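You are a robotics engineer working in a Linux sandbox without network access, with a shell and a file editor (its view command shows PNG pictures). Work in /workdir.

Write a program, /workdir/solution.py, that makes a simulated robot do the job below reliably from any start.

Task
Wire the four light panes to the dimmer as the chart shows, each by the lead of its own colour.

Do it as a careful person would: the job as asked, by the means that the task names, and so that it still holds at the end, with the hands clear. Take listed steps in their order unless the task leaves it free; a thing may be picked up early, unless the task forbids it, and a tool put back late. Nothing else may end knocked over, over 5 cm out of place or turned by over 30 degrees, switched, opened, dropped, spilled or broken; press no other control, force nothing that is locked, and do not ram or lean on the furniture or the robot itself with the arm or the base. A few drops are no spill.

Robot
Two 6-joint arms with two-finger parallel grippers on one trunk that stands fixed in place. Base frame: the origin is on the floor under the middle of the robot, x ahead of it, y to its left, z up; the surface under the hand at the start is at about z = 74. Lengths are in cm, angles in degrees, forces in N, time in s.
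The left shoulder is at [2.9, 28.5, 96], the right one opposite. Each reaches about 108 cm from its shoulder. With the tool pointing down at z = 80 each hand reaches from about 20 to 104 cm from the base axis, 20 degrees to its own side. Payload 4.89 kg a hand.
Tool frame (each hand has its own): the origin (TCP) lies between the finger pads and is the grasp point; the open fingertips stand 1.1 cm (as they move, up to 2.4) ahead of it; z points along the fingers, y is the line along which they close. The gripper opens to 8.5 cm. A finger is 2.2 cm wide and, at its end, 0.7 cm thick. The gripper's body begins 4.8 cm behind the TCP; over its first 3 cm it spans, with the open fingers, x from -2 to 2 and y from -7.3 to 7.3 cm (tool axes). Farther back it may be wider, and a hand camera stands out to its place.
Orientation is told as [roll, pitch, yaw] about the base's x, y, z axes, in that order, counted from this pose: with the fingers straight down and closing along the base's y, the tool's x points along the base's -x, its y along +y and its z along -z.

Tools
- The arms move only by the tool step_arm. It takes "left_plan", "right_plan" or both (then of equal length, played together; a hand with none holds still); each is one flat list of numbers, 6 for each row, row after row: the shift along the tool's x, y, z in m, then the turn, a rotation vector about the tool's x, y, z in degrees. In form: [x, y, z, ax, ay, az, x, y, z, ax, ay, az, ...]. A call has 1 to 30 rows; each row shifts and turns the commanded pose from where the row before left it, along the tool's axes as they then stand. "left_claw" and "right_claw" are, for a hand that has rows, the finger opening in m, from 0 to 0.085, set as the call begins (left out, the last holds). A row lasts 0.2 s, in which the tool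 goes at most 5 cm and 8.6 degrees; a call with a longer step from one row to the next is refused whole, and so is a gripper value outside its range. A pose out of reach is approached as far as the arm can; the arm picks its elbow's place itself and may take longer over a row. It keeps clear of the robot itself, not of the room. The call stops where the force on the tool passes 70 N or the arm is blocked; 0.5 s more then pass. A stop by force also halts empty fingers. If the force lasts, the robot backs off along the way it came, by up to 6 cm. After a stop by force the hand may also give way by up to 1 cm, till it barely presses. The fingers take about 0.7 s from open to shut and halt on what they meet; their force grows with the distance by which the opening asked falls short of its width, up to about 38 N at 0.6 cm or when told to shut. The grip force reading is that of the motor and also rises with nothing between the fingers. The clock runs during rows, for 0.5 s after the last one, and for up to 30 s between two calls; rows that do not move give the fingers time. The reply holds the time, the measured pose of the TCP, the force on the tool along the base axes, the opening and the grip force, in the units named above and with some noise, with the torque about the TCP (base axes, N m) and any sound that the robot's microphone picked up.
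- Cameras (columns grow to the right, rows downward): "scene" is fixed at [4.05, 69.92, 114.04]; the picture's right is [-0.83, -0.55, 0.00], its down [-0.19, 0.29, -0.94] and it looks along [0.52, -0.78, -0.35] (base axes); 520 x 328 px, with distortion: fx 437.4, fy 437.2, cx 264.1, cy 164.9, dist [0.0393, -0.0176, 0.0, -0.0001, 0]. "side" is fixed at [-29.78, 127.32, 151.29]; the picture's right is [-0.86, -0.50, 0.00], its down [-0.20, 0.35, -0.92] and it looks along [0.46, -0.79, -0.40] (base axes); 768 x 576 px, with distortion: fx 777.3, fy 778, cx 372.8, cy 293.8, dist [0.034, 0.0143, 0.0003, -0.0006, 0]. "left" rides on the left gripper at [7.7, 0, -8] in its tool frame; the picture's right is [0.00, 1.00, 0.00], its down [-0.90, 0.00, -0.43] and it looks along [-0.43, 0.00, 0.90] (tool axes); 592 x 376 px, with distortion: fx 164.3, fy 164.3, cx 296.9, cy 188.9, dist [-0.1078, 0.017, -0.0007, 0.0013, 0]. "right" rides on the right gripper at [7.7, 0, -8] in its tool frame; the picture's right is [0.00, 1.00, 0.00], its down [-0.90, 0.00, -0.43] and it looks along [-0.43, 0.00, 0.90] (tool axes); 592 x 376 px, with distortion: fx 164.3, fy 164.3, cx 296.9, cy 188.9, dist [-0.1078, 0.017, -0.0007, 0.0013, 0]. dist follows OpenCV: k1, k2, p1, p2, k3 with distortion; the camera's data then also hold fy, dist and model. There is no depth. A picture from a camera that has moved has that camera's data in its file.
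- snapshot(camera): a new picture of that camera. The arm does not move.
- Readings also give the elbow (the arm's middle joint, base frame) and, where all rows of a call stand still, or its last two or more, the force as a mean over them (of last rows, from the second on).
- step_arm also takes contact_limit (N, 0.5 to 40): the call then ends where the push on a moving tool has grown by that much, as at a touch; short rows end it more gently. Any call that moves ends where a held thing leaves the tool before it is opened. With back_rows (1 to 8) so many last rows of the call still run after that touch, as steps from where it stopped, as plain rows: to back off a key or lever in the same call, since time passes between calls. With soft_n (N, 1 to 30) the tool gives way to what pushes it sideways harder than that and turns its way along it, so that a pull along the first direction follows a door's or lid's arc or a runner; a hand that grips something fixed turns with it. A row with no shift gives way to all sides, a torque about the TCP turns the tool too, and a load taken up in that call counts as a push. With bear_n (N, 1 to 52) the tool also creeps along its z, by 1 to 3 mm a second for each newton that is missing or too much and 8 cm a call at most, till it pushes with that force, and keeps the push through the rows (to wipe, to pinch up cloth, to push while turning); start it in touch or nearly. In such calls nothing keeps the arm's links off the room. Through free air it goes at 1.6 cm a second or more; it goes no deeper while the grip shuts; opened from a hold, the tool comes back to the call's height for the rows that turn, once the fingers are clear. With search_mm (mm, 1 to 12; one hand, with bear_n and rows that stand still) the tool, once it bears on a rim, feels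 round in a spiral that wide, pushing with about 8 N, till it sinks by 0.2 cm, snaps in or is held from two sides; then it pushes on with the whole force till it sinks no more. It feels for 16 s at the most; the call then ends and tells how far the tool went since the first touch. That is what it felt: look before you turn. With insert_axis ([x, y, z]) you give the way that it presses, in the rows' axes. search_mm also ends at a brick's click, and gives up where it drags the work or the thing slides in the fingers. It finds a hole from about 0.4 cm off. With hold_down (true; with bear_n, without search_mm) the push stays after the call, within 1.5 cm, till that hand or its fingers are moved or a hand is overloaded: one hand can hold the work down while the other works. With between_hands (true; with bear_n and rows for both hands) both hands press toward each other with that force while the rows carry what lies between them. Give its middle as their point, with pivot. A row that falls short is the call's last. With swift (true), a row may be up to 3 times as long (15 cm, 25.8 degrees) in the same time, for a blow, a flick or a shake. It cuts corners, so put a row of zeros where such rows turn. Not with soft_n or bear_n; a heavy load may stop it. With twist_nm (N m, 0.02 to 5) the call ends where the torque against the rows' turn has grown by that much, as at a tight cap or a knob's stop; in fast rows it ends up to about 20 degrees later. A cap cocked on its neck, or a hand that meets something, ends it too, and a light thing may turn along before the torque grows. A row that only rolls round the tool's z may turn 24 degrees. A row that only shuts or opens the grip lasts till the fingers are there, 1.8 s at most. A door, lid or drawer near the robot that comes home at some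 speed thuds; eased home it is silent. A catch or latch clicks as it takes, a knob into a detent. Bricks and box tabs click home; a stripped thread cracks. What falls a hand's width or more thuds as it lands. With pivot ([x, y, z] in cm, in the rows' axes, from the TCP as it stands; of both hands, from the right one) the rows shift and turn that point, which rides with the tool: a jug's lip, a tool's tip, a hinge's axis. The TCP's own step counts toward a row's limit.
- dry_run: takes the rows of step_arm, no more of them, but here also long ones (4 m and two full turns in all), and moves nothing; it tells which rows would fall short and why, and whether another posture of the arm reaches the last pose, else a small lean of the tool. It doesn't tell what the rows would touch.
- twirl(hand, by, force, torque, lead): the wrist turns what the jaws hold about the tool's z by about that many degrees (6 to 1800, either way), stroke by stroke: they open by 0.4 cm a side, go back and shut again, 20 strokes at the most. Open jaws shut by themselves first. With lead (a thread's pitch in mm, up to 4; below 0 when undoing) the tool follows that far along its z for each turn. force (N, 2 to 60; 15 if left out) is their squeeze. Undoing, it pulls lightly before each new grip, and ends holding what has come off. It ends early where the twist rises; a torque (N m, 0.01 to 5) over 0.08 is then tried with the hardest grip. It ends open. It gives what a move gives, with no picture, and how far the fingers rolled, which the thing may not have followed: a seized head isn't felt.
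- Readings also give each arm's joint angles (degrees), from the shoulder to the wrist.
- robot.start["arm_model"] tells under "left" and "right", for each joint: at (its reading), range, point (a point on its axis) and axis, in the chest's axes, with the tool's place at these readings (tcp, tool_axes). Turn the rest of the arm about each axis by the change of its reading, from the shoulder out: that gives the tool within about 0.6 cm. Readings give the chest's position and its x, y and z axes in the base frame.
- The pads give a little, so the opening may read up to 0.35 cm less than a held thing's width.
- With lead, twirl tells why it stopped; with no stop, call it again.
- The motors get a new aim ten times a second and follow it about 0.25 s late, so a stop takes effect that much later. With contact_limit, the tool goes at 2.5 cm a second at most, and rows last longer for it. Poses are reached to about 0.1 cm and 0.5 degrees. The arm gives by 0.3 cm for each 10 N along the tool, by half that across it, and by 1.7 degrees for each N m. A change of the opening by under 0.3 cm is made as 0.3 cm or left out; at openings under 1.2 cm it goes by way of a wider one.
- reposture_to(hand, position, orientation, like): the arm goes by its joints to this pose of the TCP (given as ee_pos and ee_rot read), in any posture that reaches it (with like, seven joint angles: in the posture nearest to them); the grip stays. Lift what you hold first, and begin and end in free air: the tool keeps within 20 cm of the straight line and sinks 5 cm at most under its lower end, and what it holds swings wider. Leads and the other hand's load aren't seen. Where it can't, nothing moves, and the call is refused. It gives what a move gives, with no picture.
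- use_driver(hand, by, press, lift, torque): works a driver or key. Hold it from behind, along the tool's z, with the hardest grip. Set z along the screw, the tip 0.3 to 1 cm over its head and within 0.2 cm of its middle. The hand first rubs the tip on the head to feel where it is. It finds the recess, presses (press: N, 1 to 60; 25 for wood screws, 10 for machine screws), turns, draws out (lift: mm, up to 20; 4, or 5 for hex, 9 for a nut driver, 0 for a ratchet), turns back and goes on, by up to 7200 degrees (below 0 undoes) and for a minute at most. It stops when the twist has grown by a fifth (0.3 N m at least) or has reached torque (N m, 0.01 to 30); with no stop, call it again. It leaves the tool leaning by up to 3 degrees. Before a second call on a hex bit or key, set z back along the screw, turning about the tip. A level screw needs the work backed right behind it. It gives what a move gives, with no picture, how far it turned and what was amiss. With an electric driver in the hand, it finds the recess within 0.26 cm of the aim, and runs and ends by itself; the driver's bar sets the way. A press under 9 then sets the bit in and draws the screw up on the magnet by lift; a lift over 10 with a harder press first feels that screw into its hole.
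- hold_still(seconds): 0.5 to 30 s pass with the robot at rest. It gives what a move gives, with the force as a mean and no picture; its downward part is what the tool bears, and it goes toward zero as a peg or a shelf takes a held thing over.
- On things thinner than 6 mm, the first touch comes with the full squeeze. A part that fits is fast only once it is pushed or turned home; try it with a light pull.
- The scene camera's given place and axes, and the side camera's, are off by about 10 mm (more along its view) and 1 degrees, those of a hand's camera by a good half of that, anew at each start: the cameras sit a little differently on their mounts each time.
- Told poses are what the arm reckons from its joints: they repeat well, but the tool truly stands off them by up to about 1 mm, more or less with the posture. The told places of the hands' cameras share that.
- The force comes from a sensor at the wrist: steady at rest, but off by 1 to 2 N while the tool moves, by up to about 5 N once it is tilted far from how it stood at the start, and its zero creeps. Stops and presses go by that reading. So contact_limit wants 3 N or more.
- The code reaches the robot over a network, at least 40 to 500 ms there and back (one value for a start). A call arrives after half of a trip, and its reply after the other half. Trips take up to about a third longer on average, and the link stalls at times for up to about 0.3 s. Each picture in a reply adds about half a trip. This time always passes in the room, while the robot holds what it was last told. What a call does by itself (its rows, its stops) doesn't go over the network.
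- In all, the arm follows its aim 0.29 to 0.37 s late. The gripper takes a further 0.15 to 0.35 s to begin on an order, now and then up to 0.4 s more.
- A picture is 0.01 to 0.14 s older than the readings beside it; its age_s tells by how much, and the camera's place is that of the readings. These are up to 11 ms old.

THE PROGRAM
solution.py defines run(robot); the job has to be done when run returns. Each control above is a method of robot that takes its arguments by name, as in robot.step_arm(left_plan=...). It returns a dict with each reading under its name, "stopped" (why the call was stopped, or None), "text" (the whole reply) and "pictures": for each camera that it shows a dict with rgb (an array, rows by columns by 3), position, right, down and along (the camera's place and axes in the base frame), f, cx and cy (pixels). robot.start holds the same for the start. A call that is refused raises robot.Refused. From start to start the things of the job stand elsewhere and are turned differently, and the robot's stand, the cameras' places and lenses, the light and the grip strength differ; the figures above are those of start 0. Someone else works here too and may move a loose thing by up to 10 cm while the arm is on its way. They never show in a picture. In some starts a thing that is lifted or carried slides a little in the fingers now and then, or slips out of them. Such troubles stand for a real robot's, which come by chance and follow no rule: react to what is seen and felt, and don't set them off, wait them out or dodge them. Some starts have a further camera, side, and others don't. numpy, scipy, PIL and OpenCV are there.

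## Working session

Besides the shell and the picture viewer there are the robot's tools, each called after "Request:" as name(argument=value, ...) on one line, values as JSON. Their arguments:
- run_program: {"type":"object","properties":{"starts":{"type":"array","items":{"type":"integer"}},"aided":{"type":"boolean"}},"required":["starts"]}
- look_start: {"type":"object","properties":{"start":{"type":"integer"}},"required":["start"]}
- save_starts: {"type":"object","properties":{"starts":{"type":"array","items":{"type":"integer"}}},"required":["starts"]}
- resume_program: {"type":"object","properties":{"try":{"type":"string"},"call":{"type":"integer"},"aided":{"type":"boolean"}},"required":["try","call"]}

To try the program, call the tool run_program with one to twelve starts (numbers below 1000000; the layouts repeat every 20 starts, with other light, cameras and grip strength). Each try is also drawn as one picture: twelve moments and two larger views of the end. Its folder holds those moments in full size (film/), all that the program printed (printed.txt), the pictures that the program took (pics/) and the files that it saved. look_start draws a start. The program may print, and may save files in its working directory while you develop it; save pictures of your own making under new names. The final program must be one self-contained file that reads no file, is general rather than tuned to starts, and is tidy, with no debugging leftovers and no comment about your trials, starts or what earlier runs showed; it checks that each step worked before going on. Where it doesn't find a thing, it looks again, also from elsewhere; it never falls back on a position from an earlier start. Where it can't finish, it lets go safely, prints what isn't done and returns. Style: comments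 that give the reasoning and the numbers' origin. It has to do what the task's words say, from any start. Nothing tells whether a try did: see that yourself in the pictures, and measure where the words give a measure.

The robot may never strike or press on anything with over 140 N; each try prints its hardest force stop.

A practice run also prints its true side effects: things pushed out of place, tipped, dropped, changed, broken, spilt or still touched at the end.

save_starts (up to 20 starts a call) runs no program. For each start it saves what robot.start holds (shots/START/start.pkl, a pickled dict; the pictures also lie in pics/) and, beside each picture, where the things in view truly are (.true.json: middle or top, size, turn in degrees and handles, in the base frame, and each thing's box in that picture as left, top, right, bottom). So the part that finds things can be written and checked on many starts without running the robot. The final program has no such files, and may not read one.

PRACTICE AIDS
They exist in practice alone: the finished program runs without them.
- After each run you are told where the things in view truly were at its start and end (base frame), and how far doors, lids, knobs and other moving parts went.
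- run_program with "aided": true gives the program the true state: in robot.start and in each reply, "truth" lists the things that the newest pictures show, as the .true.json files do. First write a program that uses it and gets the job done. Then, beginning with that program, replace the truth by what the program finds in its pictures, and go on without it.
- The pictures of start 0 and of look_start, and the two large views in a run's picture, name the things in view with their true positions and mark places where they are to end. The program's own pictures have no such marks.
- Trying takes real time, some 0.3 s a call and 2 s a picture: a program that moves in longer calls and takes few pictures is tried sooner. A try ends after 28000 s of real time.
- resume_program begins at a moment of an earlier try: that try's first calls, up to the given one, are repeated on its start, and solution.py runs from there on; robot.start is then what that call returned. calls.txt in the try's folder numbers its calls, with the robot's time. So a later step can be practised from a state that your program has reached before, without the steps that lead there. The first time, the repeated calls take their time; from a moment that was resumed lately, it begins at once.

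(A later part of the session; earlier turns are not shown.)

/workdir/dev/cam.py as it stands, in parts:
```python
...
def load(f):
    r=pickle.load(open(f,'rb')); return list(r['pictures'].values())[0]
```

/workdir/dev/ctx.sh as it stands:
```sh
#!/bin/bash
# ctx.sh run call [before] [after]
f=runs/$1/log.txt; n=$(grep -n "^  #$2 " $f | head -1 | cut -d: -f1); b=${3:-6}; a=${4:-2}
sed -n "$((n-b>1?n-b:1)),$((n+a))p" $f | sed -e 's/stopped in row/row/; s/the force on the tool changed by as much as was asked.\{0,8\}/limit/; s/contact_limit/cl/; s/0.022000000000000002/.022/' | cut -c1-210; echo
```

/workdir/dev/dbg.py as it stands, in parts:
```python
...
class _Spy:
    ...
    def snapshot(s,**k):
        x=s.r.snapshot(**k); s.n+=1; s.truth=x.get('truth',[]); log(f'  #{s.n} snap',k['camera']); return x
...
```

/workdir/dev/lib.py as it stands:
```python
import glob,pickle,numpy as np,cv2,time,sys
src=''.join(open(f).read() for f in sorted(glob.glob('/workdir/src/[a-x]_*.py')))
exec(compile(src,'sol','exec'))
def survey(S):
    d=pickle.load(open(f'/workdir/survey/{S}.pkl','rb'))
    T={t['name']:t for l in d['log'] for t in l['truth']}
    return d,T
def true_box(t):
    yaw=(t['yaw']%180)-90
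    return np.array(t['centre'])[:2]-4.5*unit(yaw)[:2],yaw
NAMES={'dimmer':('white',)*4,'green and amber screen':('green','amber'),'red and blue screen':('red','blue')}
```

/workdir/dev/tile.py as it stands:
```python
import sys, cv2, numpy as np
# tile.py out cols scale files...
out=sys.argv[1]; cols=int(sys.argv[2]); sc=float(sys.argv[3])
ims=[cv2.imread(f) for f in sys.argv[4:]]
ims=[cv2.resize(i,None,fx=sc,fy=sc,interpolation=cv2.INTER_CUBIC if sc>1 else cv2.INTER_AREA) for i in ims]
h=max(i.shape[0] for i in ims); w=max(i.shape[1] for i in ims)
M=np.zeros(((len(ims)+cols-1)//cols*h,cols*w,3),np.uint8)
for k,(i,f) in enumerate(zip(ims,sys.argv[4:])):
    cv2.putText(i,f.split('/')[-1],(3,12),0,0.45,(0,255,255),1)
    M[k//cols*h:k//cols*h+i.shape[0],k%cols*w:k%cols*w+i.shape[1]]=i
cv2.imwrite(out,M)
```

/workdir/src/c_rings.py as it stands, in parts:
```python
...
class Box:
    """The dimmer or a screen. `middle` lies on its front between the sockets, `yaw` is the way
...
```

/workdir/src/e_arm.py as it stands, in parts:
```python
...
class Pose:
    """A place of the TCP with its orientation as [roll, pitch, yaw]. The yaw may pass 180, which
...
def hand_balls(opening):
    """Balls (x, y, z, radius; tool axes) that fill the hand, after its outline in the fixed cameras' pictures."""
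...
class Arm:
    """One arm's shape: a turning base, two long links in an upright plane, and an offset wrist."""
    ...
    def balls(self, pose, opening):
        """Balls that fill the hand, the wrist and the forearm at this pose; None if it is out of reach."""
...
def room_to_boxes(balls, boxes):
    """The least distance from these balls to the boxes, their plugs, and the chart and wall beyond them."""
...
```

```bash
cd /workdir; for s in 0 1 2 3; do echo start $s; grep -A14 "^> push_in" runs/011_start$s/log.txt | grep -E "push_in \(|'contact_limit': (11|17)" | sed -e 's/stopped in row/row/; s/the force on the tool changed by as much as was asked.\{0,8\}/limit/; s/contact_limit/cl/; s/the force on the tool passed its//' | sed -E 's/ t[0-9]+\/[0-9]+//; s/\(.{4,5} hand\)//; s/mmanded.*got//' | cut -c1-150; done
```

```text
start 0
> push_in (left Box(white [59.58,-0.41,78.28] -0.9 []) 1 -12.00)
  #62 L 13r [57.45,2.29,80.07] [-12.1,0.2,-0.9] F[-4.7,0.2,0.7] g1.08 {'cl': 11} 
  #63 L 22r [58.12,2.27,80.06] [-12.1,0.3,-1.0] F[-3.0,1.3,0.6] g1.08 {'cl': 17} STOP row 16 : limiteard: snap
> push_in (left Box(white [59.59,-0.39,78.26] -0.9 [1]) 0 -12.00)
  #95 L 13r [57.52,6.90,80.15] [-11.9,0.5,-0.9] F[-6.1,1.2,-0.7] g1.08 {'cl': 11} 
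  #96 L 22r [58.43,6.94,80.10] [-11.7,1.0,-1.3] F[-0.8,1.9,0.6] g1.08 {'cl': 17} STOP row 17 :  limit at 70 N (the readin heard: snap
> push_in (left Box(green [61.01,23.67,78.27] -0.2 []) 0 0.00)
  #128 L 14r [58.93,28.75,80.09] [-0.1,0.2,-0.1] F[-3.6,-3.5,-0.9] g1.08 {'cl': 11} 
  #129 L 21r [59.79,28.79,80.06] [0.1,0.7,-0.2] F[-0.8,-1.6,-2.1] g1.08 {'cl': 17} STOP row 17 : limiteard: snap
> push_in (right Box(white [59.69,-0.30,78.26] -1.5 [1, 0]) 3 -0.00)
  #160 R 14r [57.46,-7.20,80.12] [0.1,0.4,-1.7] F[-4.4,-1.9,-0.9] g1.08 {'cl': 11} 
  #161 R 21r [58.27,-7.21,80.12] [0.2,0.6,-1.7] F[-2.8,-1.9,-0.3] g1.08 {'cl': 17} STOP row 18 : limitard: snap
> push_in (right Box(white [59.77,-0.31,78.27] -1.5 [1, 0, 3]) 2 -0.00)
  #192 R 13r [57.68,-2.60,80.09] [0.1,-0.1,-1.3] F[-4.9,-2.7,-0.6] g1.08 {'cl': 11} 
  #193 R 20r [58.39,-2.61,80.09] [0.1,0.2,-1.5] F[-2.5,-1.6,-2.0] g1.08 {'cl': 17} STOP row 17 : limitard: snap
> push_in (right Box(green [61.14,23.77,78.27] -0.2 [0]) 1 -0.00)
  #224 R 13r [59.03,18.64,80.30] [-0.3,-0.4,-0.1] F[-6.7,-1.6,3.7] g1.08 {'cl': 11} 
  #225 R 21r [59.98,18.59,80.26] [0.0,0.0,-0.2] F[1.8,0.0,0.7] g1.08 {'cl': 17} STOP row 18 : limitard: snap
> push_in (right Box(red [59.69,-24.24,78.27] 5.0 []) 1 -0.00)
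  #274 R 12r [57.72,-29.55,80.22] [0.0,0.4,5.0] F[-3.3,-0.4,1.5] g1.08 {'cl': 11} STOP row 12 : limit
  #277 R 13r [57.94,-29.54,80.43] [-0.6,0.2,4.9] F[-5.0,-1.6,1.4] g1.08 {'cl': 11} 
  #278 R 22r [58.33,-29.56,80.38] [-0.5,0.5,4.8] F[-3.3,-0.5,-0.5] g1.08 {'cl': 17} STOP row 12 : limit
> push_in (right Box(red [59.75,-24.36,78.28] 5.3 []) 1 -0.00)
  #312 R 13r [58.13,-29.61,80.19] [0.2,0.3,5.2] F[-7.1,2.7,1.2] g1.08 {'cl': 11} 
  #313 R 21r [59.12,-29.62,80.10] [-0.2,0.4,5.2] F[2.2,-0.3,-3.1] g1.08 {'cl': 17} STOP row 18 : limitard: snap
> push_in (left Box(red [59.94,-24.44,78.27] 5.3 [1]) 0 0.00)
  #362 L 13r [57.33,-19.59,80.12] [-0.1,0.3,5.3] F[-3.6,-0.7,-0.1] g1.08 {'cl': 11} 
  #363 L 22r [58.12,-19.48,80.13] [0.0,0.6,5.5] F[2.1,-1.0,-0.1] g1.08 {'cl': 17} STOP row 18 : limiteard: snap
start 1
> push_in (left Box(white [55.42,-0.24,78.25] 1.1 []) 0 -12.00)
> push_in (right Box(white [55.38,-0.25,78.30] 1.1 []) 2 12.00)
  #118 R 14r [53.30,-3.01,80.09] [12.0,0.1,1.0] F[-4.1,-0.7,-0.1] g1.08 {'cl': 11} 
  #119 R 22r [53.98,-3.00,80.08] [12.0,0.1,1.0] F[-1.3,-1.8,-1.9] g1.08 {'cl': 17} STOP row 17 : limitard: snap
> push_in (right Box(white [55.36,-0.24,78.28] 1.1 [2]) 3 -0.00)
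  #197 R 12r [53.37,-7.25,80.06] [0.1,0.5,1.3] F[-4.2,0.7,-3.1] g1.08 {'cl': 11} 
  #198 R 22r [54.08,-7.24,80.10] [0.2,1.1,1.4] F[-3.2,1.4,-1.0] g1.08 {'cl': 17} STOP row 17 : limitard: snap
> push_in (left Box(white [55.37,-0.24,78.27] 1.0 [2, 3]) 1 -12.00)
  #268 L 13r [53.20,2.43,80.08] [-12.0,0.3,1.2] F[-4.5,-0.2,0.1] g1.08 {'cl': 11} 
  #269 L 22r [53.86,2.44,80.08] [-12.0,0.4,1.2] F[-2.5,1.3,-0.5] g1.08 {'cl': 17} STOP row 17 : limiteard: snap
> push_in (left Box(white [55.37,-0.23,78.27] 1.0 [2, 3, 1]) 0 -12.00)
  #300 L 13r [52.35,7.05,80.06] [-12.1,0.6,1.0] F[-1.1,0.3,0.5] g1.03 {'cl': 11} STOP row 10 : limit
  #303 L 13r [52.49,7.05,80.42] [-12.0,0.2,1.1] F[-0.4,2.4,2.4] g1.03 {'cl': 11} STOP row 10 : limit
  #306 L 13r [52.38,7.10,79.80] [-12.0,0.6,0.8] F[-1.7,0.7,1.1] g1.03 {'cl': 11} STOP row 10 : limit
  #309 L 13r [52.35,7.23,80.24] [-12.1,0.2,0.6] F[-0.6,0.2,1.8] g1.03 {'cl': 11} STOP row 10 : limit
> push_in (right Box(green [55.62,23.45,78.29] -4.5 []) 1 -0.00)
  #397 R 13r [53.06,18.48,80.06] [-0.1,0.4,-4.4] F[-5.5,-0.1,-1.1] g1.08 {'cl': 11} 
  #398 R 22r [54.17,18.39,80.08] [-0.2,0.8,-4.4] F[1.7,-1.4,0.5] g1.08 {'cl': 17} STOP row 20 : limitard: snap
start 2
> push_in (left Box(white [53.02,0.73,78.26] -1.8 []) 1 0.00)
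  #61 L 13r [50.86,3.11,80.14] [-0.3,0.4,-1.8] F[-6.4,1.0,0.0] g1.07 {'cl': 11} 
  #62 L 23r [51.46,3.08,80.13] [-0.1,0.4,-1.7] F[-3.1,2.3,1.1] g1.07 {'cl': 17} STOP row 16 : limiteard: snap
> push_in (left Box(white [53.06,0.76,78.24] -1.8 [1]) 0 -12.00)
  #114 L 13r [51.19,8.10,80.10] [-12.1,0.1,-1.7] F[-7.2,0.0,1.6] g1.07 {'cl': 11} 
  #115 L 21r [51.97,8.16,80.09] [-12.1,0.4,-2.1] F[-3.9,1.5,0.4] g1.07 {'cl': 17} STOP row 16 : limiteard: snap
> push_in (left Box(red [56.53,-24.00,78.24] -0.1 []) 0 0.00)
  #167 L 13r [54.41,-18.91,80.18] [0.3,0.2,0.0] F[-5.3,2.7,1.4] g1.07 {'cl': 11} 
  #168 L 22r [55.16,-18.89,80.18] [0.4,0.8,-0.1] F[-3.5,0.8,1.4] g1.07 {'cl': 17} STOP row 19 : limiteard: snap
> push_in (right Box(white [53.11,0.81,78.27] -2.5 [1, 0]) 3 -0.00)
  #225 R 13r [50.79,-5.99,80.16] [-0.1,0.1,-2.7] F[-4.6,-0.2,-0.7] g1.07 {'cl': 11} 
  #226 R 20r [51.46,-6.07,80.16] [0.2,0.5,-2.4] F[-2.5,-0.9,1.9] g1.07 {'cl': 17} STOP row 18 : limitard: snap
> push_in (right Box(white [53.15,0.79,78.27] -2.5 [1, 0, 3]) 2 12.00)
  #309 R 13r [50.93,-1.80,80.06] [11.5,0.2,-2.2] F[-2.6,0.3,-1.8] g1.07 {'cl': 11} 
  #310 R 21r [51.66,-1.85,80.07] [11.8,0.6,-2.0] F[-2.8,1.0,-2.6] g1.07 {'cl': 17} STOP row 18 : limitard: snap
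start 3
> push_in (left Box(white [53.95,-0.25,78.25] -1.8 []) 0 -12.00)
  #61 L 14r [52.11,7.08,80.08] [-11.9,0.2,-2.0] F[-5.9,2.4,0.9] g1.08 {'cl': 11} 
  #62 L 21r [52.98,7.13,80.08] [-11.8,0.5,-2.0] F[4.8,0.9,-1.8] g1.08 {'cl': 17} STOP row 18 : limiteard: snap
> push_in (left Box(white [54.12,-0.20,78.25] -2.6 [0]) 1 0.00)
  #94 L 14r [52.14,2.17,80.03] [-0.3,0.5,-2.6] F[-3.8,-0.2,-2.9] g1.08 {'cl': 11} 
  #95 L 21r [52.84,2.15,80.07] [0.0,0.7,-2.7] F[-2.4,-1.4,-2.3] g1.08 {'cl': 17} STOP row 18 : limiteard: snap
> push_in (left Box(red [53.61,-24.51,78.26] 1.8 []) 0 0.00)
  #126 L 13r [51.37,-19.44,80.08] [0.1,0.2,1.8] F[-4.8,1.2,-1.2] g1.08 {'cl': 11} 
  #127 L 21r [52.35,-19.38,80.10] [0.3,0.7,1.7] F[-1.6,1.5,1.9] g1.08 {'cl': 17} STOP row 17 :  limit at 70 N (the readin heard: snap
> push_in (right Box(white [54.09,-0.22,78.26] -2.7 [0, 1]) 3 -0.00)
  #179 R 13r [51.78,-7.00,80.15] [-0.2,0.5,-3.1] F[-3.7,-2.4,-0.9] g1.08 {'cl': 11} 
  #180 R 20r [52.47,-7.03,80.16] [-0.3,0.7,-3.0] F[-2.1,-2.3,0.9] g1.08 {'cl': 17} STOP row 18 : limitard: snap
> push_in (right Box(white [54.07,-0.22,78.27] -2.7 [0, 1, 3]) 2 12.00)
  #211 R 13r [51.77,-2.83,80.10] [11.8,0.3,-2.5] F[-3.4,-1.8,-0.7] g1.08 {'cl': 11} 
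  #212 R 22r [52.46,-2.89,80.10] [11.9,0.8,-2.4] F[-1.4,-1.3,-1.6] g1.08 {'cl': 17} STOP row 18 : limitard: snap
> push_in (right Box(green [53.10,24.26,78.26] -5.5 []) 1 -0.00)
  #244 R 13r [50.43,19.38,80.05] [-0.2,0.4,-5.8] F[-6.0,-1.3,-2.8] g1.08 {'cl': 11} 
  #245 R 22r [51.44,19.25,80.05] [-0.5,0.4,-5.8] F[2.6,-2.2,0.5] g1.08 {'cl': 17} STOP row 18 :  limit at 70 N (the reading heard: snap
```

```bash
cd /workdir; cat > solution.py <<'EOF'
def run(robot):
    for c in ('scene','side','left','right'):
        try: robot.snapshot(camera=c)
        except robot.Refused as e: print(c,'refused')
    for i in range(3):
        r=robot.hold_still(seconds=1.0); print(r['left_ee_pos'],r['left_ee_rot'],r['left_contact_force'],r['left_moment'],r['left_joint angles'])
    print(r['right_ee_pos'],r['right_ee_rot'],r['right_joint angles'])
EOF
sed -n 188,193p runs/011_start2/calls.txt; dev/ctx.sh 011_start1 300 12 22
```

```text
188 391.1 s step_arm
189 400.1 s step_arm
190 400.1 s snapshot
191 405.8 s step_arm
192 407.0 s step_arm
193 408.3 s step_arm
  #291 snap left
< follow_box True Box(white [55.49,-0.27,78.27] 1.0 [2, 3, 1])
> hold_box (right [60.04,-3.29,83.01][0,0,1])
  #292 t722/568 R 19r [59.92,-3.28,85.93] [0.1,0.1,1.0] F[0.4,0.4,1.0] g0.0 {'right_claw': 0.0} 
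  #293 t724/569 R 1r [60.10,-3.33,83.84] [0.1,0.1,1.0] F[0.3,0.3,1.6] g0.0 {'cl': 5} 
  #294 t726/571 R 8r [60.07,-3.28,83.00] [0.0,0.1,1.0] F[0.2,0.8,1.3] g0.0 {'cl': 4} STOP row 7 (right hand): limit
  #295 t728/573 R 5r [60.06,-3.28,82.98] [0.1,0.0,1.0] F[-10.1,-5.8,44.6] g0.0 {'bear_n': 45.0, 'hold_down': True, 'insert_axis': [-0.0, -0.0, 1.0]} 
  #296 t732/580 L 4r [48.90,9.00,84.96] [-0.1,-44.8,1.2] F[-4.5,4.8,0.8] g1.08 {'cl': 7} 
  #297 snap left
> push_in (left Box(white [55.37,-0.23,78.27] 1.0 [2, 3, 1]) 0 -12.00)
  #298 t738/591 L 12r [51.51,7.02,80.20] [-11.9,-0.3,0.6] F[0.3,0.1,1.2] g1.03 {'cl': 7} 
  #299 t739/593 L 1r [51.79,7.01,80.15] [-12.1,0.1,1.1] F[0.0,1.5,0.6] g1.03 {'cl': 12} 
  #300 t742/598 L 13r [52.35,7.05,80.06] [-12.1,0.6,1.0] F[-1.1,0.3,0.5] g1.03 {'cl': 11} STOP row 10 (left hand): limit
  #301 t743/601 L 2r [51.83,6.92,80.23] [-12.0,-0.5,1.0] F[0.7,1.0,0.6] g1.03  
  #302 t744/603 L 1r [51.79,7.07,80.37] [-11.9,-0.4,1.0] F[0.3,0.6,0.1] g1.03 {'cl': 12} 
  #303 t747/607 L 13r [52.49,7.05,80.42] [-12.0,0.2,1.1] F[-0.4,2.4,2.4] g1.03 {'cl': 11} STOP row 10 (left hand): limit
  #304 t748/610 L 2r [51.82,6.93,80.42] [-11.9,-0.1,0.6] F[0.2,1.5,1.1] g1.03  
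  #305 t750/612 L 2r [51.77,7.03,79.80] [-12.1,0.1,1.1] F[0.5,0.8,1.9] g1.03 {'cl': 12} 
  #306 t752/617 L 13r [52.38,7.10,79.80] [-12.0,0.6,0.8] F[-1.7,0.7,1.1] g1.03 {'cl': 11} STOP row 10 (left hand): limit
  #307 t754/619 L 2r [51.86,6.97,79.98] [-11.9,-0.6,0.9] F[0.7,1.0,0.7] g1.03  
  #308 t755/621 L 1r [51.80,7.19,80.26] [-12.1,-0.2,1.4] F[0.4,0.8,0.5] g1.03 {'cl': 12} 
  #309 t758/626 L 13r [52.35,7.23,80.24] [-12.1,0.2,0.6] F[-0.6,0.2,1.8] g1.03 {'cl': 11} STOP row 10 (left hand): limit
  #310 t759/628 L 2r [51.85,7.23,80.36] [-11.8,-0.2,1.2] F[0.7,0.5,0.0] g1.03  
  #311 t761/631 L 2r [51.75,6.81,79.98] [-11.9,0.1,1.2] F[-0.2,1.2,0.3] g1.03 {'cl': 12} 
  #312 t764/636 L 13r [52.37,6.82,79.92] [-12.2,0.5,0.9] F[-1.6,0.3,1.3] g1.03 {'cl': 11} STOP row 11 (left hand): limit
  #313 t765/638 L 2r [51.92,6.76,80.06] [-11.9,-0.4,1.0] F[0.6,1.5,0.5] g1.03  
  #314 t766/640 L 1r [51.71,6.73,80.24] [-12.1,-0.1,0.9] F[0.2,0.4,0.0] g1.03 {'cl': 12} 
  #315 t767/642 L 2r [51.89,6.79,80.36] [-12.2,0.0,0.9] F[0.3,0.7,0.6] g1.03 {'cl': 8} 
  #316 t770/645 L 12r [52.36,6.86,80.24] [-12.1,0.4,0.8] F[-1.7,0.6,1.2] g1.03 {'cl': 11} STOP row 9 (left hand): limit
  #317 t771/647 L 2r [51.85,6.72,80.31] [-11.7,-0.4,0.9] F[0.0,1.1,0.6] g1.03  
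  #318 t773/649 L 2r [51.84,7.22,80.03] [-11.9,0.0,0.9] F[0.0,0.3,0.6] g1.03 {'cl': 12} 
  #319 t776/654 L 13r [52.35,7.26,79.97] [-11.9,0.1,0.8] F[-1.3,0.2,0.2] g1.03 {'cl': 11} STOP row 11 (left hand): limit
  #320 t777/656 L 2r [51.83,7.22,80.08] [-12.4,0.0,1.2] F[0.7,0.6,0.6] g1.03  
  #321 t778/658 L 2r [51.85,6.97,80.65] [-11.9,0.2,1.2] F[0.0,0.8,0.3] g1.03 {'cl': 12} 
  #322 t782/663 L 13r [53.07,7.10,80.46] [-11.8,0.2,0.8] F[-3.2,3.3,-3.6] g1.03 {'cl': 11} 
```

Request:
resume_program(try="runs/011_start2", call=191)

```text
start 2: the program ran to its end; ended at 411 s after 7 calls; force stops 0; side effects: lp screen a is still touched; lp blue lead b is still touched; picture: runs/012_start2/film.png
truly, at the start (base frame, cm): green lead middle [43.0, -26.3, 74.3]; green plug middle [46.3, -12.1, 74.5], turned 158.0 degrees; green plug middle [50.7, -13.9, 74.5], turned 156.0 degrees; amber lead middle [37.0, 20.1, 74.3]; amber plug middle [28.5, 8.0, 74.5], turned 155.0 degrees; amber plug middle [33.2, 6.2, 74.5], turned 159.0 degrees; red lead middle [42.8, 15.1, 74.2]; red plug middle [40.5, 0.8, 74.5], turned 4.0 degrees; red plug middle [45.3, 0.7, 74.5], turned 10.0 degrees; blue lead middle [39.9, -23.7, 74.3]; blue plug middle [29.9, -13.0, 74.5], turned 34.0 degrees; blue plug middle [34.0, -10.4, 74.5], turned 34.0 degrees; green and amber screen middle [56.0, 24.8, 83.9], turned -100.0 degrees; red and blue screen middle [61.0, -24.0, 83.9], turned -90.0 degrees; brass thumb nut middle [60.5, 40.0, 74.7], turned 90.0 degrees; wiring chart middle [77.0, 8.6, 91.3], turned -91.0 degrees
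truly, at the end (base frame, cm): green lead middle [36.8, 6.5, 75.9]; green plug middle [40.2, -8.7, 74.6], turned -145.0 degrees; green plug middle [52.1, 3.2, 78.2], turned -79.0 degrees; amber lead middle [37.0, 16.5, 74.3]; amber plug middle [28.3, 7.7, 74.6], turned 165.0 degrees; amber plug middle [36.7, -0.8, 74.6], turned -89.0 degrees; red lead middle [42.1, -3.2, 75.8]; red plug middle [55.5, -18.9, 78.2], turned 90.0 degrees; red plug middle [52.3, 7.8, 78.2], turned 88.0 degrees; blue lead middle [40.0, -17.6, 75.4]; blue plug middle [29.5, -12.7, 74.6], turned 21.0 degrees; blue plug middle [43.4, -4.6, 83.8], turned -1.0 degrees; dimmer middle [57.6, 0.6, 77.3], turned -92.0 degrees; green and amber screen middle [56.3, 24.7, 84.0], turned -99.0 degrees; wiring chart middle [77.0, 8.6, 91.3], turned -91.0 degrees; red and blue screen middle [61.1, -24.0, 83.9], turned -90.0 degrees
[54.78, 8.27, 85.86] [-32.7, -7.7, 34.5] [-1.0, 3.9, 7.5] [0.06, -0.32, 0.05] [15.2, 22.7, 0.0, 128.1, 180.9, 74.7, 51.6]
[54.78, 8.27, 85.85] [-32.7, -7.7, 34.5] [-1.2, 3.8, 7.3] [0.06, -0.36, 0.06] [15.2, 22.7, 0.0, 128.1, 180.9, 74.7, 51.6]
[54.78, 8.26, 85.85] [-32.7, -7.7, 34.5] [-0.8, 4.2, 7.4] [0.02, -0.3, 0.02] [15.2, 22.7, 0.0, 128.1, 180.9, 74.7, 51.6]
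[41.81, -4.55, 84.99] [0.0, -45.2, -2.2] [45.5, 27.6, 0.0, 134.1, 195.9, 121.7, 37.8]
```

```bash
cd /workdir; ls runs/012_start2/pics | tail -n 20 | tr '\n' ' '; python dev/tile.py /tmp/a.png 2 1.2 $(ls runs/012_start2/pics/*.png | tail -n 4); python - <<'EOF'
exec(open('/workdir/dev/lib.py').read())
s=pickle.load(open('/workdir/shots/2/start.pkl','rb'))
arm=Arm('left',s); p=Pose([54.78,8.27,85.86],[-32.7,-7.7,34.5]); b=arm.balls(p,0.0)
box=Box(('green','amber'),[51.59,25.56,78.24],-9.6)
r=[room_to_boxes(b[i:i+1],[box]) for i in range(len(b))]
for i in np.argsort(r)[:6]: print(i,len(b),round(r[i],2),b[i].round(1),((b[i,:3]-p.place)@p.axes).round(1))
EOF
```

```text
230_scene.json 230_scene.png 231_side.json 231_side.png 232_left.json 232_left.png 233_right.json 233_right.png 60 82 1.54 [52.6 12.9 94.   2.1] [-1.9 -0.  -9.4]
61 82 2.05 [52.7 11.6 94.6  2.1] [-1.3 -1.3 -9.4]
59 82 2.44 [51.6 13.6 93.2  2.1] [-1.3  1.3 -9.4]
64 82 2.53 [50.  12.8 95.9  4. ] [  0.  -0. -12.]
25 82 2.59 [53.8 11.4 88.3  0.8] [-1.3  1.4 -3.6]
26 82 2.66 [53.3 11.9 89.4  0.8] [-1.3  1.4 -4.9]
```

View /tmp/a.png

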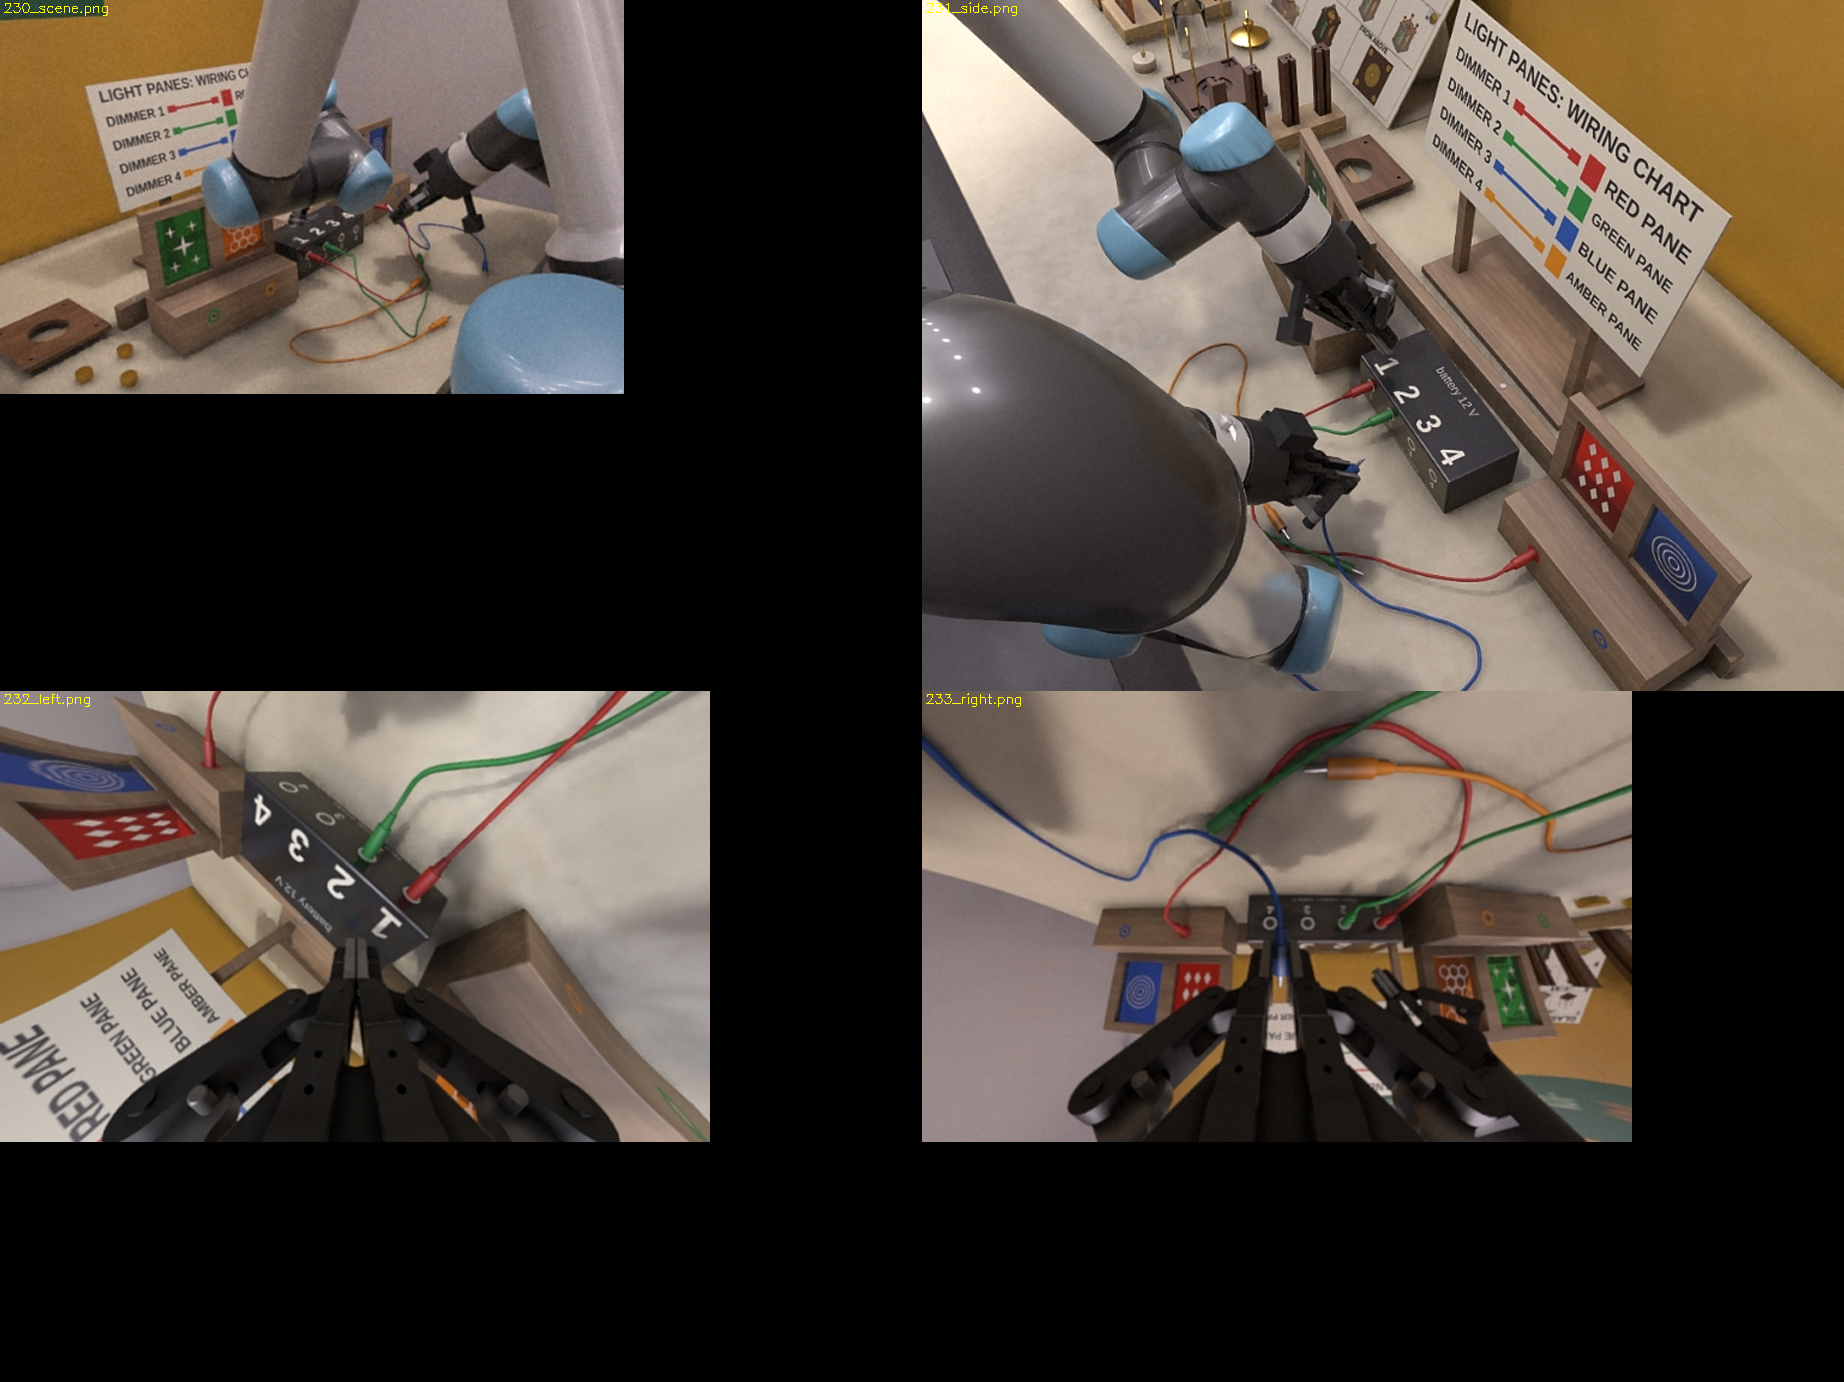

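```bash
cd /workdir; cat > dev/ov.py <<'EOF'
exec(open('/workdir/dev/lib.py').read())
import json
def load(f):
    j=json.load(open(f+'.json')); im=cv2.imread(f+'.png'); return j,im
def proj(j,P):
    A=np.array([j['right'],j['down'],j['along']]); q=(np.atleast_2d(P)-np.array(j['position']))@A.T
    x,y=q[:,0]/q[:,2],q[:,1]/q[:,2]; k=j['dist']; r2=x*x+y*y; g=1+k[0]*r2+k[1]*r2*r2
    return np.c_[j['f']*x*g+j['cx'],j['fy']*y*g+j['cy']],q[:,2]
if __name__=='__main__':
    s=pickle.load(open('/workdir/shots/2/start.pkl','rb'))
    P={'left':Pose([54.78,8.27,85.86],[-32.7,-7.7,34.5]),'right':Pose([41.81,-4.55,84.99],[0,-45.2,-2.2])}
    outs=[]
    for f,crop,S in (('230_scene',(300,90,460,220),6),('231_side',(230,150,430,460),3.0)):
        j,im=load('/workdir/runs/012_start2/pics/'+f)
        im=cv2.convertScaleAbs(im,alpha=1.8,beta=10)
        im=cv2.resize(im[crop[1]:crop[3],crop[0]:crop[2]],None,fx=S,fy=S,interpolation=cv2.INTER_CUBIC)
        for h in P:
            b=hand_balls(0.0 if h=='left' else 1.1)[-17:]; W=P[h].place+b[:,:3]@P[h].axes.T
            px,d=proj(j,W)
            for p,dd,r in zip(px,d,b[:,3]): cv2.circle(im,tuple(int(v) for v in (p+.5-crop[:2])*S),int(r*j['f']/dd*S),(0,255,255),1)
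            px,d=proj(j,P[h].place+2.41*P[h].axes[:,2]); cv2.circle(im,tuple(int(v) for v in (px[0]+.5-crop[:2])*S),4,(0,0,255),-1)
        outs.append(im)
    H=max(o.shape[0] for o in outs)
    cv2.imwrite('/tmp/a.png',np.hstack([np.pad(o,((0,H-o.shape[0]),(0,0),(0,0))) for o in outs]))
    print(((np.array([[57,13.5,93.8],[58,13.3,93.8],[56.1,13.84,93.8]])-P['left'].place)@P['left'].axes).round(1))
EOF
python dev/ov.py
```

```text
[[-5.8 -1.3 -7.7]
 [-6.5 -1.9 -7.3]
 [-5.3 -0.7 -8.2]]
```

View /tmp/a.png

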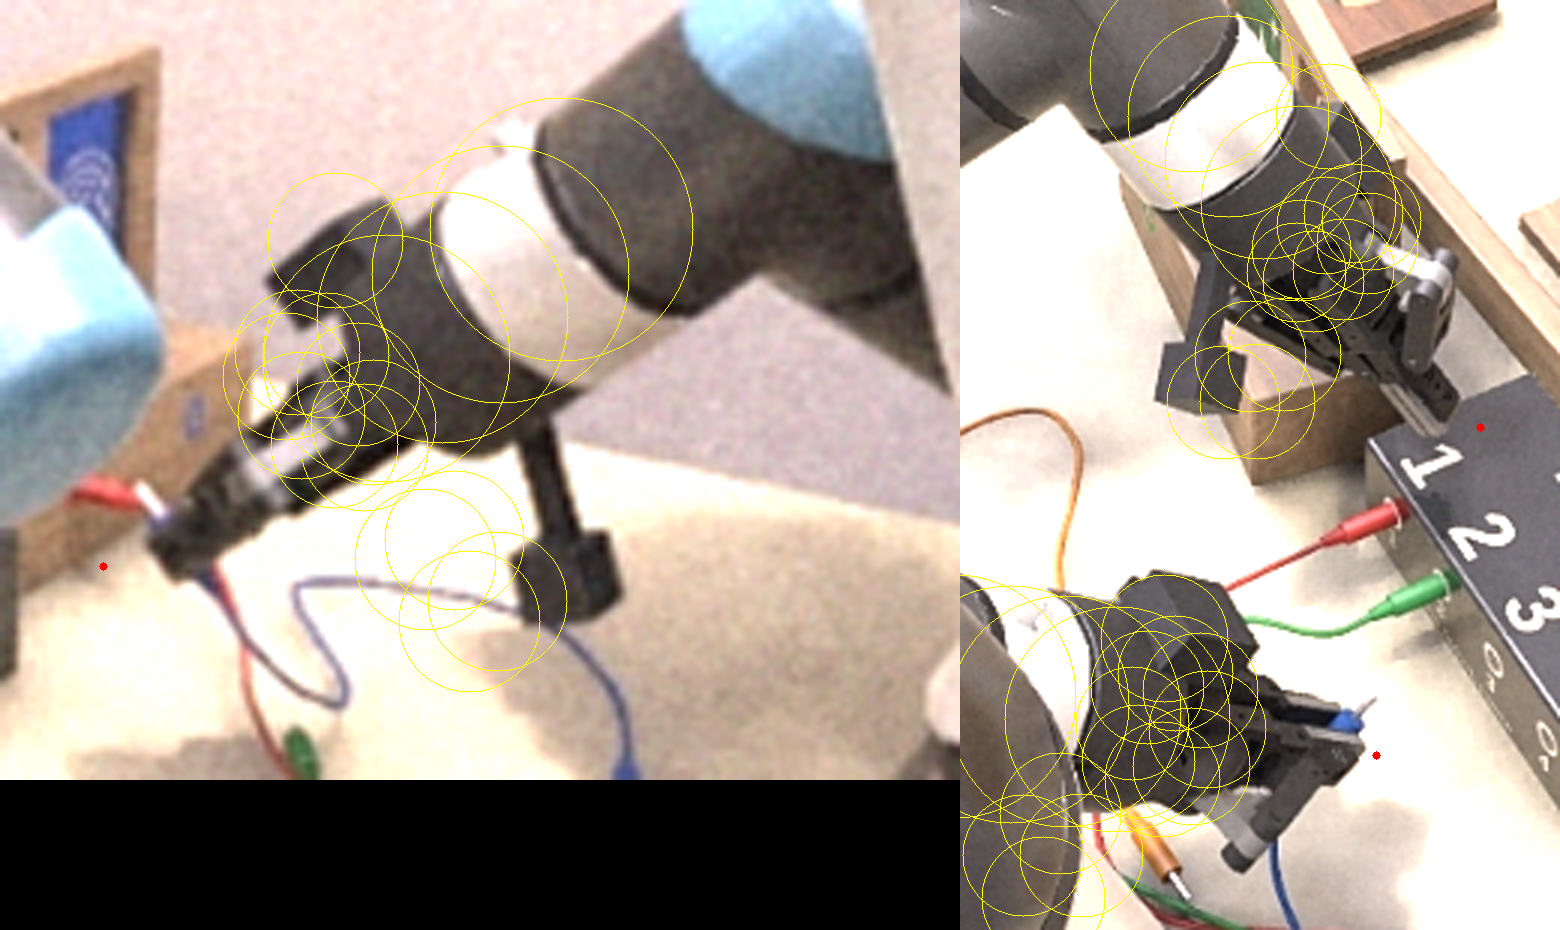

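```bash
cd /workdir; ls runs/011_start0/pics/*.png | sed 's/.*\///' | tr '\n' ' ' | cut -c1-1500; ls runs/011_start0/film
```

```text
000_left.png 000_right.png 000_scene.png 000_side.png 005_left.png 006_right.png 009_left.png 010_right.png 014_left.png 016_left.png 019_left.png 021_left.png 024_left.png 028_right.png 030_right.png 033_right.png 035_right.png 038_right.png 042_left.png 045_left.png 046_right.png 051_left.png 052_right.png 056_left.png 058_left.png 065_left.png 073_left.png 088_left.png 089_right.png 093_left.png 094_right.png 098_left.png 100_left.png 108_left.png 115_left.png 128_left.png 129_right.png 133_left.png 134_right.png 137_left.png 140_left.png 146_left.png 153_left.png 166_left.png 167_right.png 171_left.png 172_right.png 175_right.png 177_right.png 184_right.png 190_right.png 203_left.png 204_right.png 207_left.png 208_right.png 212_right.png 214_right.png 219_right.png 226_right.png 238_left.png 239_right.png 242_left.png 243_right.png 247_right.png 249_right.png 254_right.png 261_right.png 273_left.png 274_right.png 277_left.png 278_right.png 281_left.png 292_left.png 293_right.png 297_left.png 298_right.png 301_right.png 303_right.png 309_right.png 315_right.png 334_left.png 335_right.png 338_left.png 339_right.png 342_right.png 344_right.png 350_right.png 356_right.png 368_left.png 369_right.png 372_left.png 373_right.png 376_left.png 386_left.png 387_right.png 391_left.png 392_right.png 395_left.png 397_left.png 402_left.png 409_left.png 420_left.png 421_right.png 424_left.png 425_right.png 
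00_0s.png
01_30s.png
02_67s.png
03_99s.png
04_143s.png
05_182s.png
06_268s.png
07_339s.png
08_470s.png
09_594s.png
10_797s.png
11_872s.png
```

```bash
cd /workdir; P=runs/011_start0/pics; python dev/tile.py /tmp/a.png 2 1.3 $P/052_right.png $P/298_right.png $P/309_right.png $P/425_right.png runs/011_start0/film/09_594s.png runs/011_start0/film/11_872s.png
```

```text
(no output)
```

View /tmp/a.png

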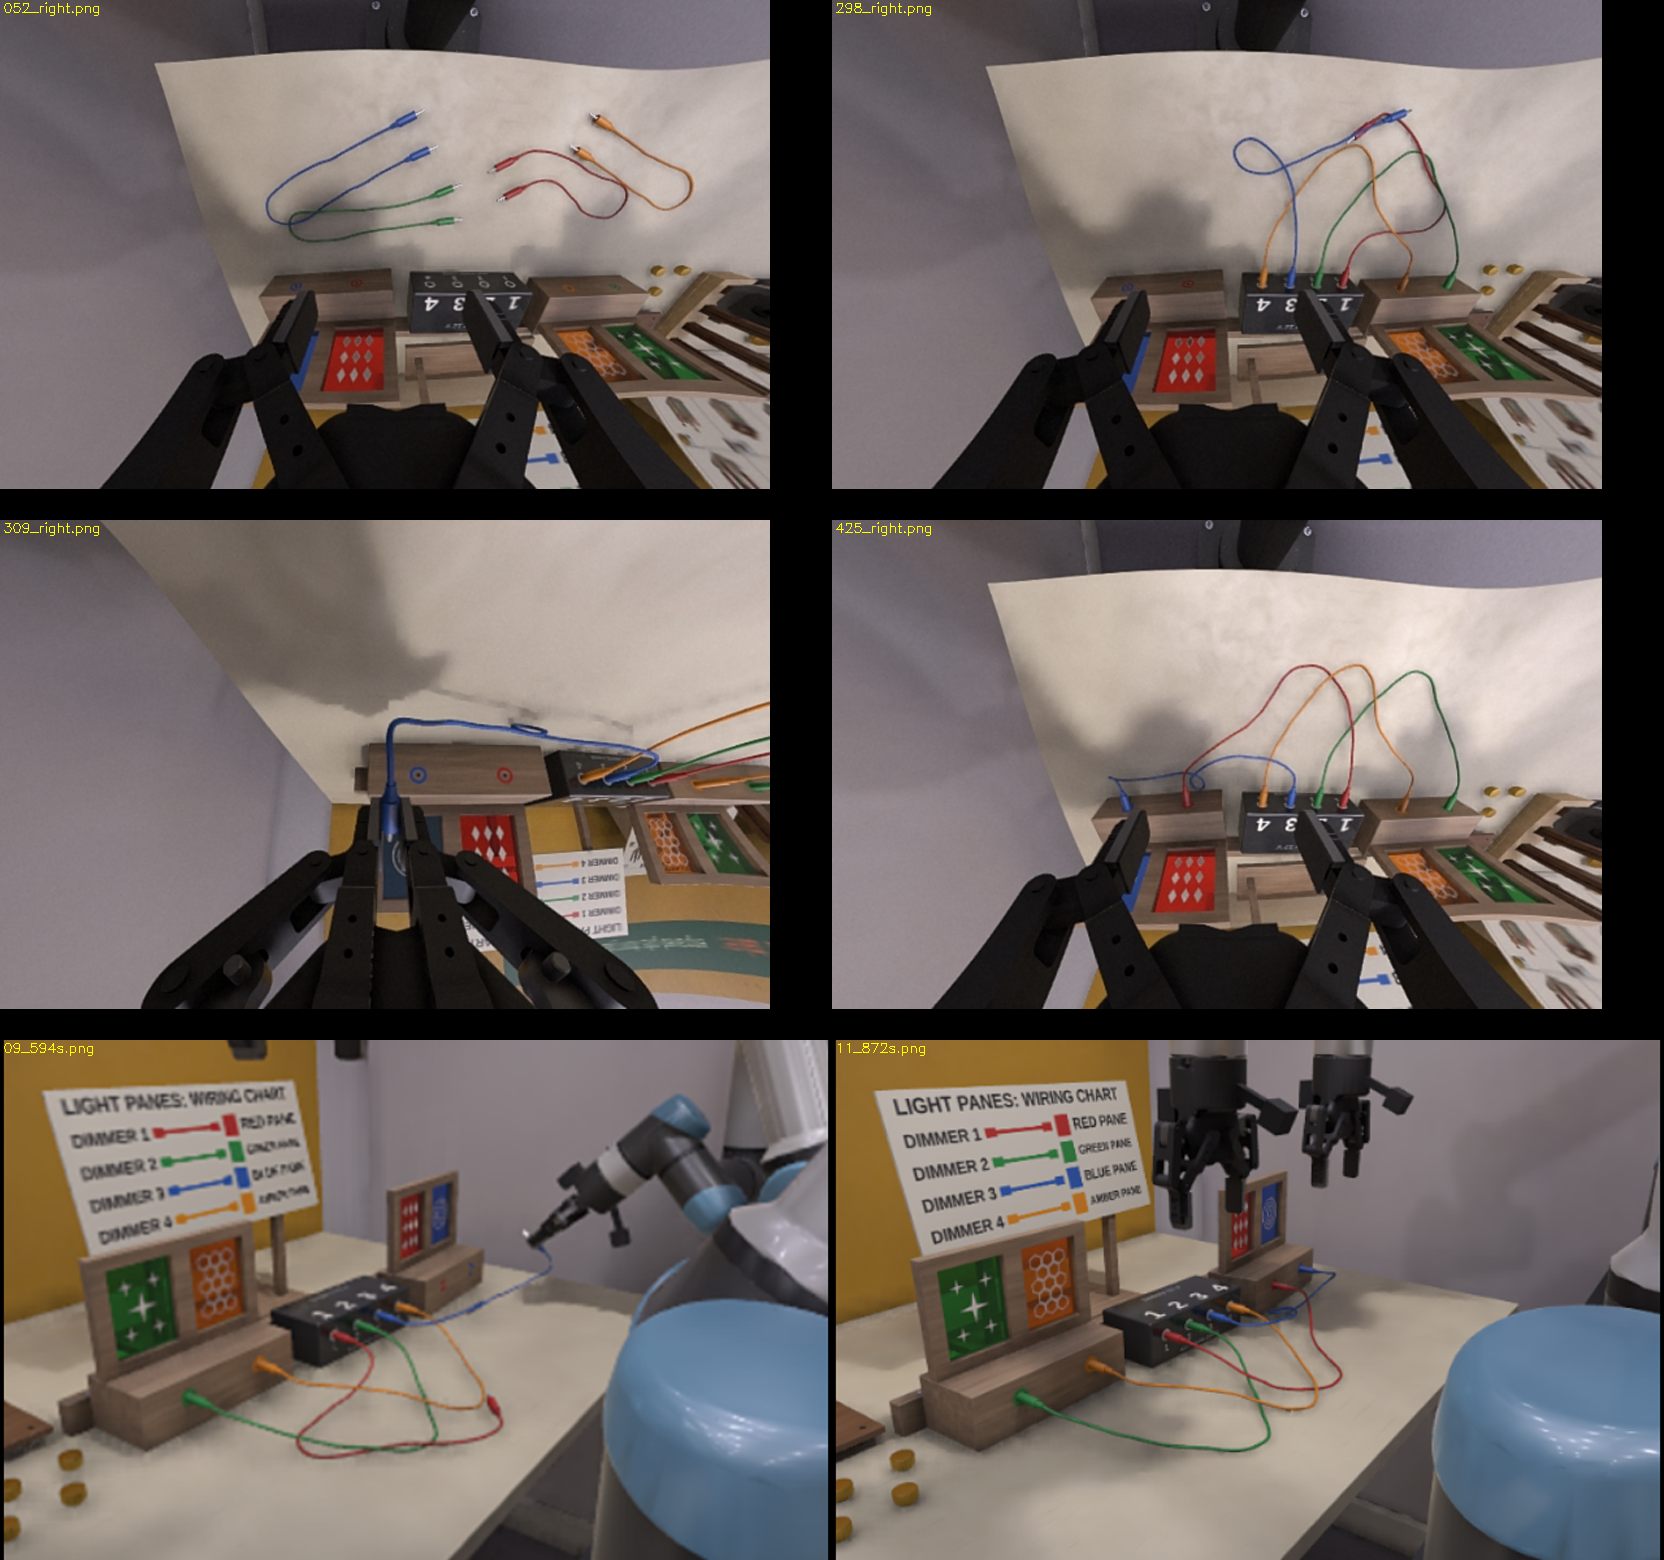

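```bash
cd /workdir; P=runs/011_start2/pics; dev/ctx.sh 011_start2 370 14 8 | cut -c1-170; ls $P/*.png | sed 's/.*\///' | tail -n 44 | tr '\n' ' '
```

```text
  #362 t818/694 L 8r [47.03,14.75,97.98] [0.2,-0.3,0.1] F[0.6,0.8,-1.5] g8.53 {'left_claw': 0.085} 
  #363 snap left
  #364 snap right
< loose_plugs ((Plug(amber [36.99,-0.48,74.55] h-92 s0.90) V)) 
< loose_plugs ((Plug(green [40.13,-8.70,74.55] h-52 s0.95) V)) 
< loose_plugs ((Plug(blue [31.09,-12.45,74.55] h116 s0.97) V)) 
< choose Grasp(left green [40.13,-8.70] h-52 s0.95 sq=False cord=0.50 [38.12,-6.08,76.47] [0,0,-52] o2.8) 
> take (Grasp(left green [40.13,-8.70] h-52 s0.95 sq=False cord=0.50 [38.12,-6.08,76.47] [0,0,-52] o2.8))
  #365 t823/698 R 10r [36.03,-35.21,114.00] [0.0,-0.1,0.1] F[0.4,0.9,0.2] g8.53  
  #366 t825/698 L 9r [38.08,-6.06,85.04] [-0.3,0.1,-52.4] F[0.8,1.4,-0.6] g2.81 {'left_claw': np.float64(0.028000000000000004)} 
  #367 snap left
< aim Grasp(left green [40.35,-8.66] h-52 s0.97 sq=False cord=0.50 [38.34,-6.04,76.47] [0,0,-52] o2.8) 
  #368 t830/700 L 3r [38.33,-6.07,77.33] [0.2,-0.3,-52.4] F[0.3,0.9,-0.4] g2.81 {'cl': 6} 
  #369 t831/701 L 5r [38.42,-6.04,76.45] [0.2,0.2,-52.4] F[0.3,1.4,0.0] g2.81 {'cl': 4} 
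  #370 t833/703 L 1r [38.43,-6.05,76.49] [-0.3,0.2,-52.4] F[0.6,1.1,-0.5] g0.32 {'left_claw': 0.0} 
> put_down ()
< free_spot [35.34,-9.04,76.47][0,0,-52] 
  #371 t839/715 L 8r [35.55,-9.06,84.86] [0.1,-0.2,-52.8] F[5.1,-1.6,-3.0] g0.32 {'cl': 7} STOP row 6 (left hand): limit
! TROUBLE in carry : the left hand did not arrive: row 6 (left hand): limitmmanded pose now lies on the row's line, as far along as the tool got
  #372 t841/718 L 1r [35.59,-9.05,84.82] [0.3,-0.2,-52.8] F[0.0,1.1,-1.7] g2.84 {'left_claw': np.float64(0.028000000000000004)}  heard: thud
  #373 t842/718 L 1r [35.33,-9.04,88.88] [0.3,-0.1,-52.8] F[0.5,0.6,-1.3] g2.84  
! TROUBLE in put_down : the left hand did not arrive: row 6 (left hand): limitmmanded pose now lies on the row's line, as far along as the tool got
  #374 t846/719 L 14r [37.11,14.79,91.03] [0.2,-39.8,-0.2] F[1.9,0.1,-3.1] g8.47 {'left_claw': 0.085} 

391_right.png 395_right.png 397_right.png 408_left.png 409_right.png 412_left.png 413_right.png 417_left.png 426_left.png 427_right.png 430_left.png 431_right.png 434_left.png 445_left.png 446_right.png 449_left.png 450_right.png 453_left.png 465_left.png 466_right.png 469_left.png 470_right.png 473_left.png 484_left.png 485_right.png 488_left.png 489_right.png 492_left.png 502_left.png 503_right.png 506_left.png 507_right.png 511_left.png 521_left.png 522_right.png 525_left.png 526_right.png 529_left.png 540_left.png 541_right.png 544_left.png 545_right.png 548_right.png 550_right.png 
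```

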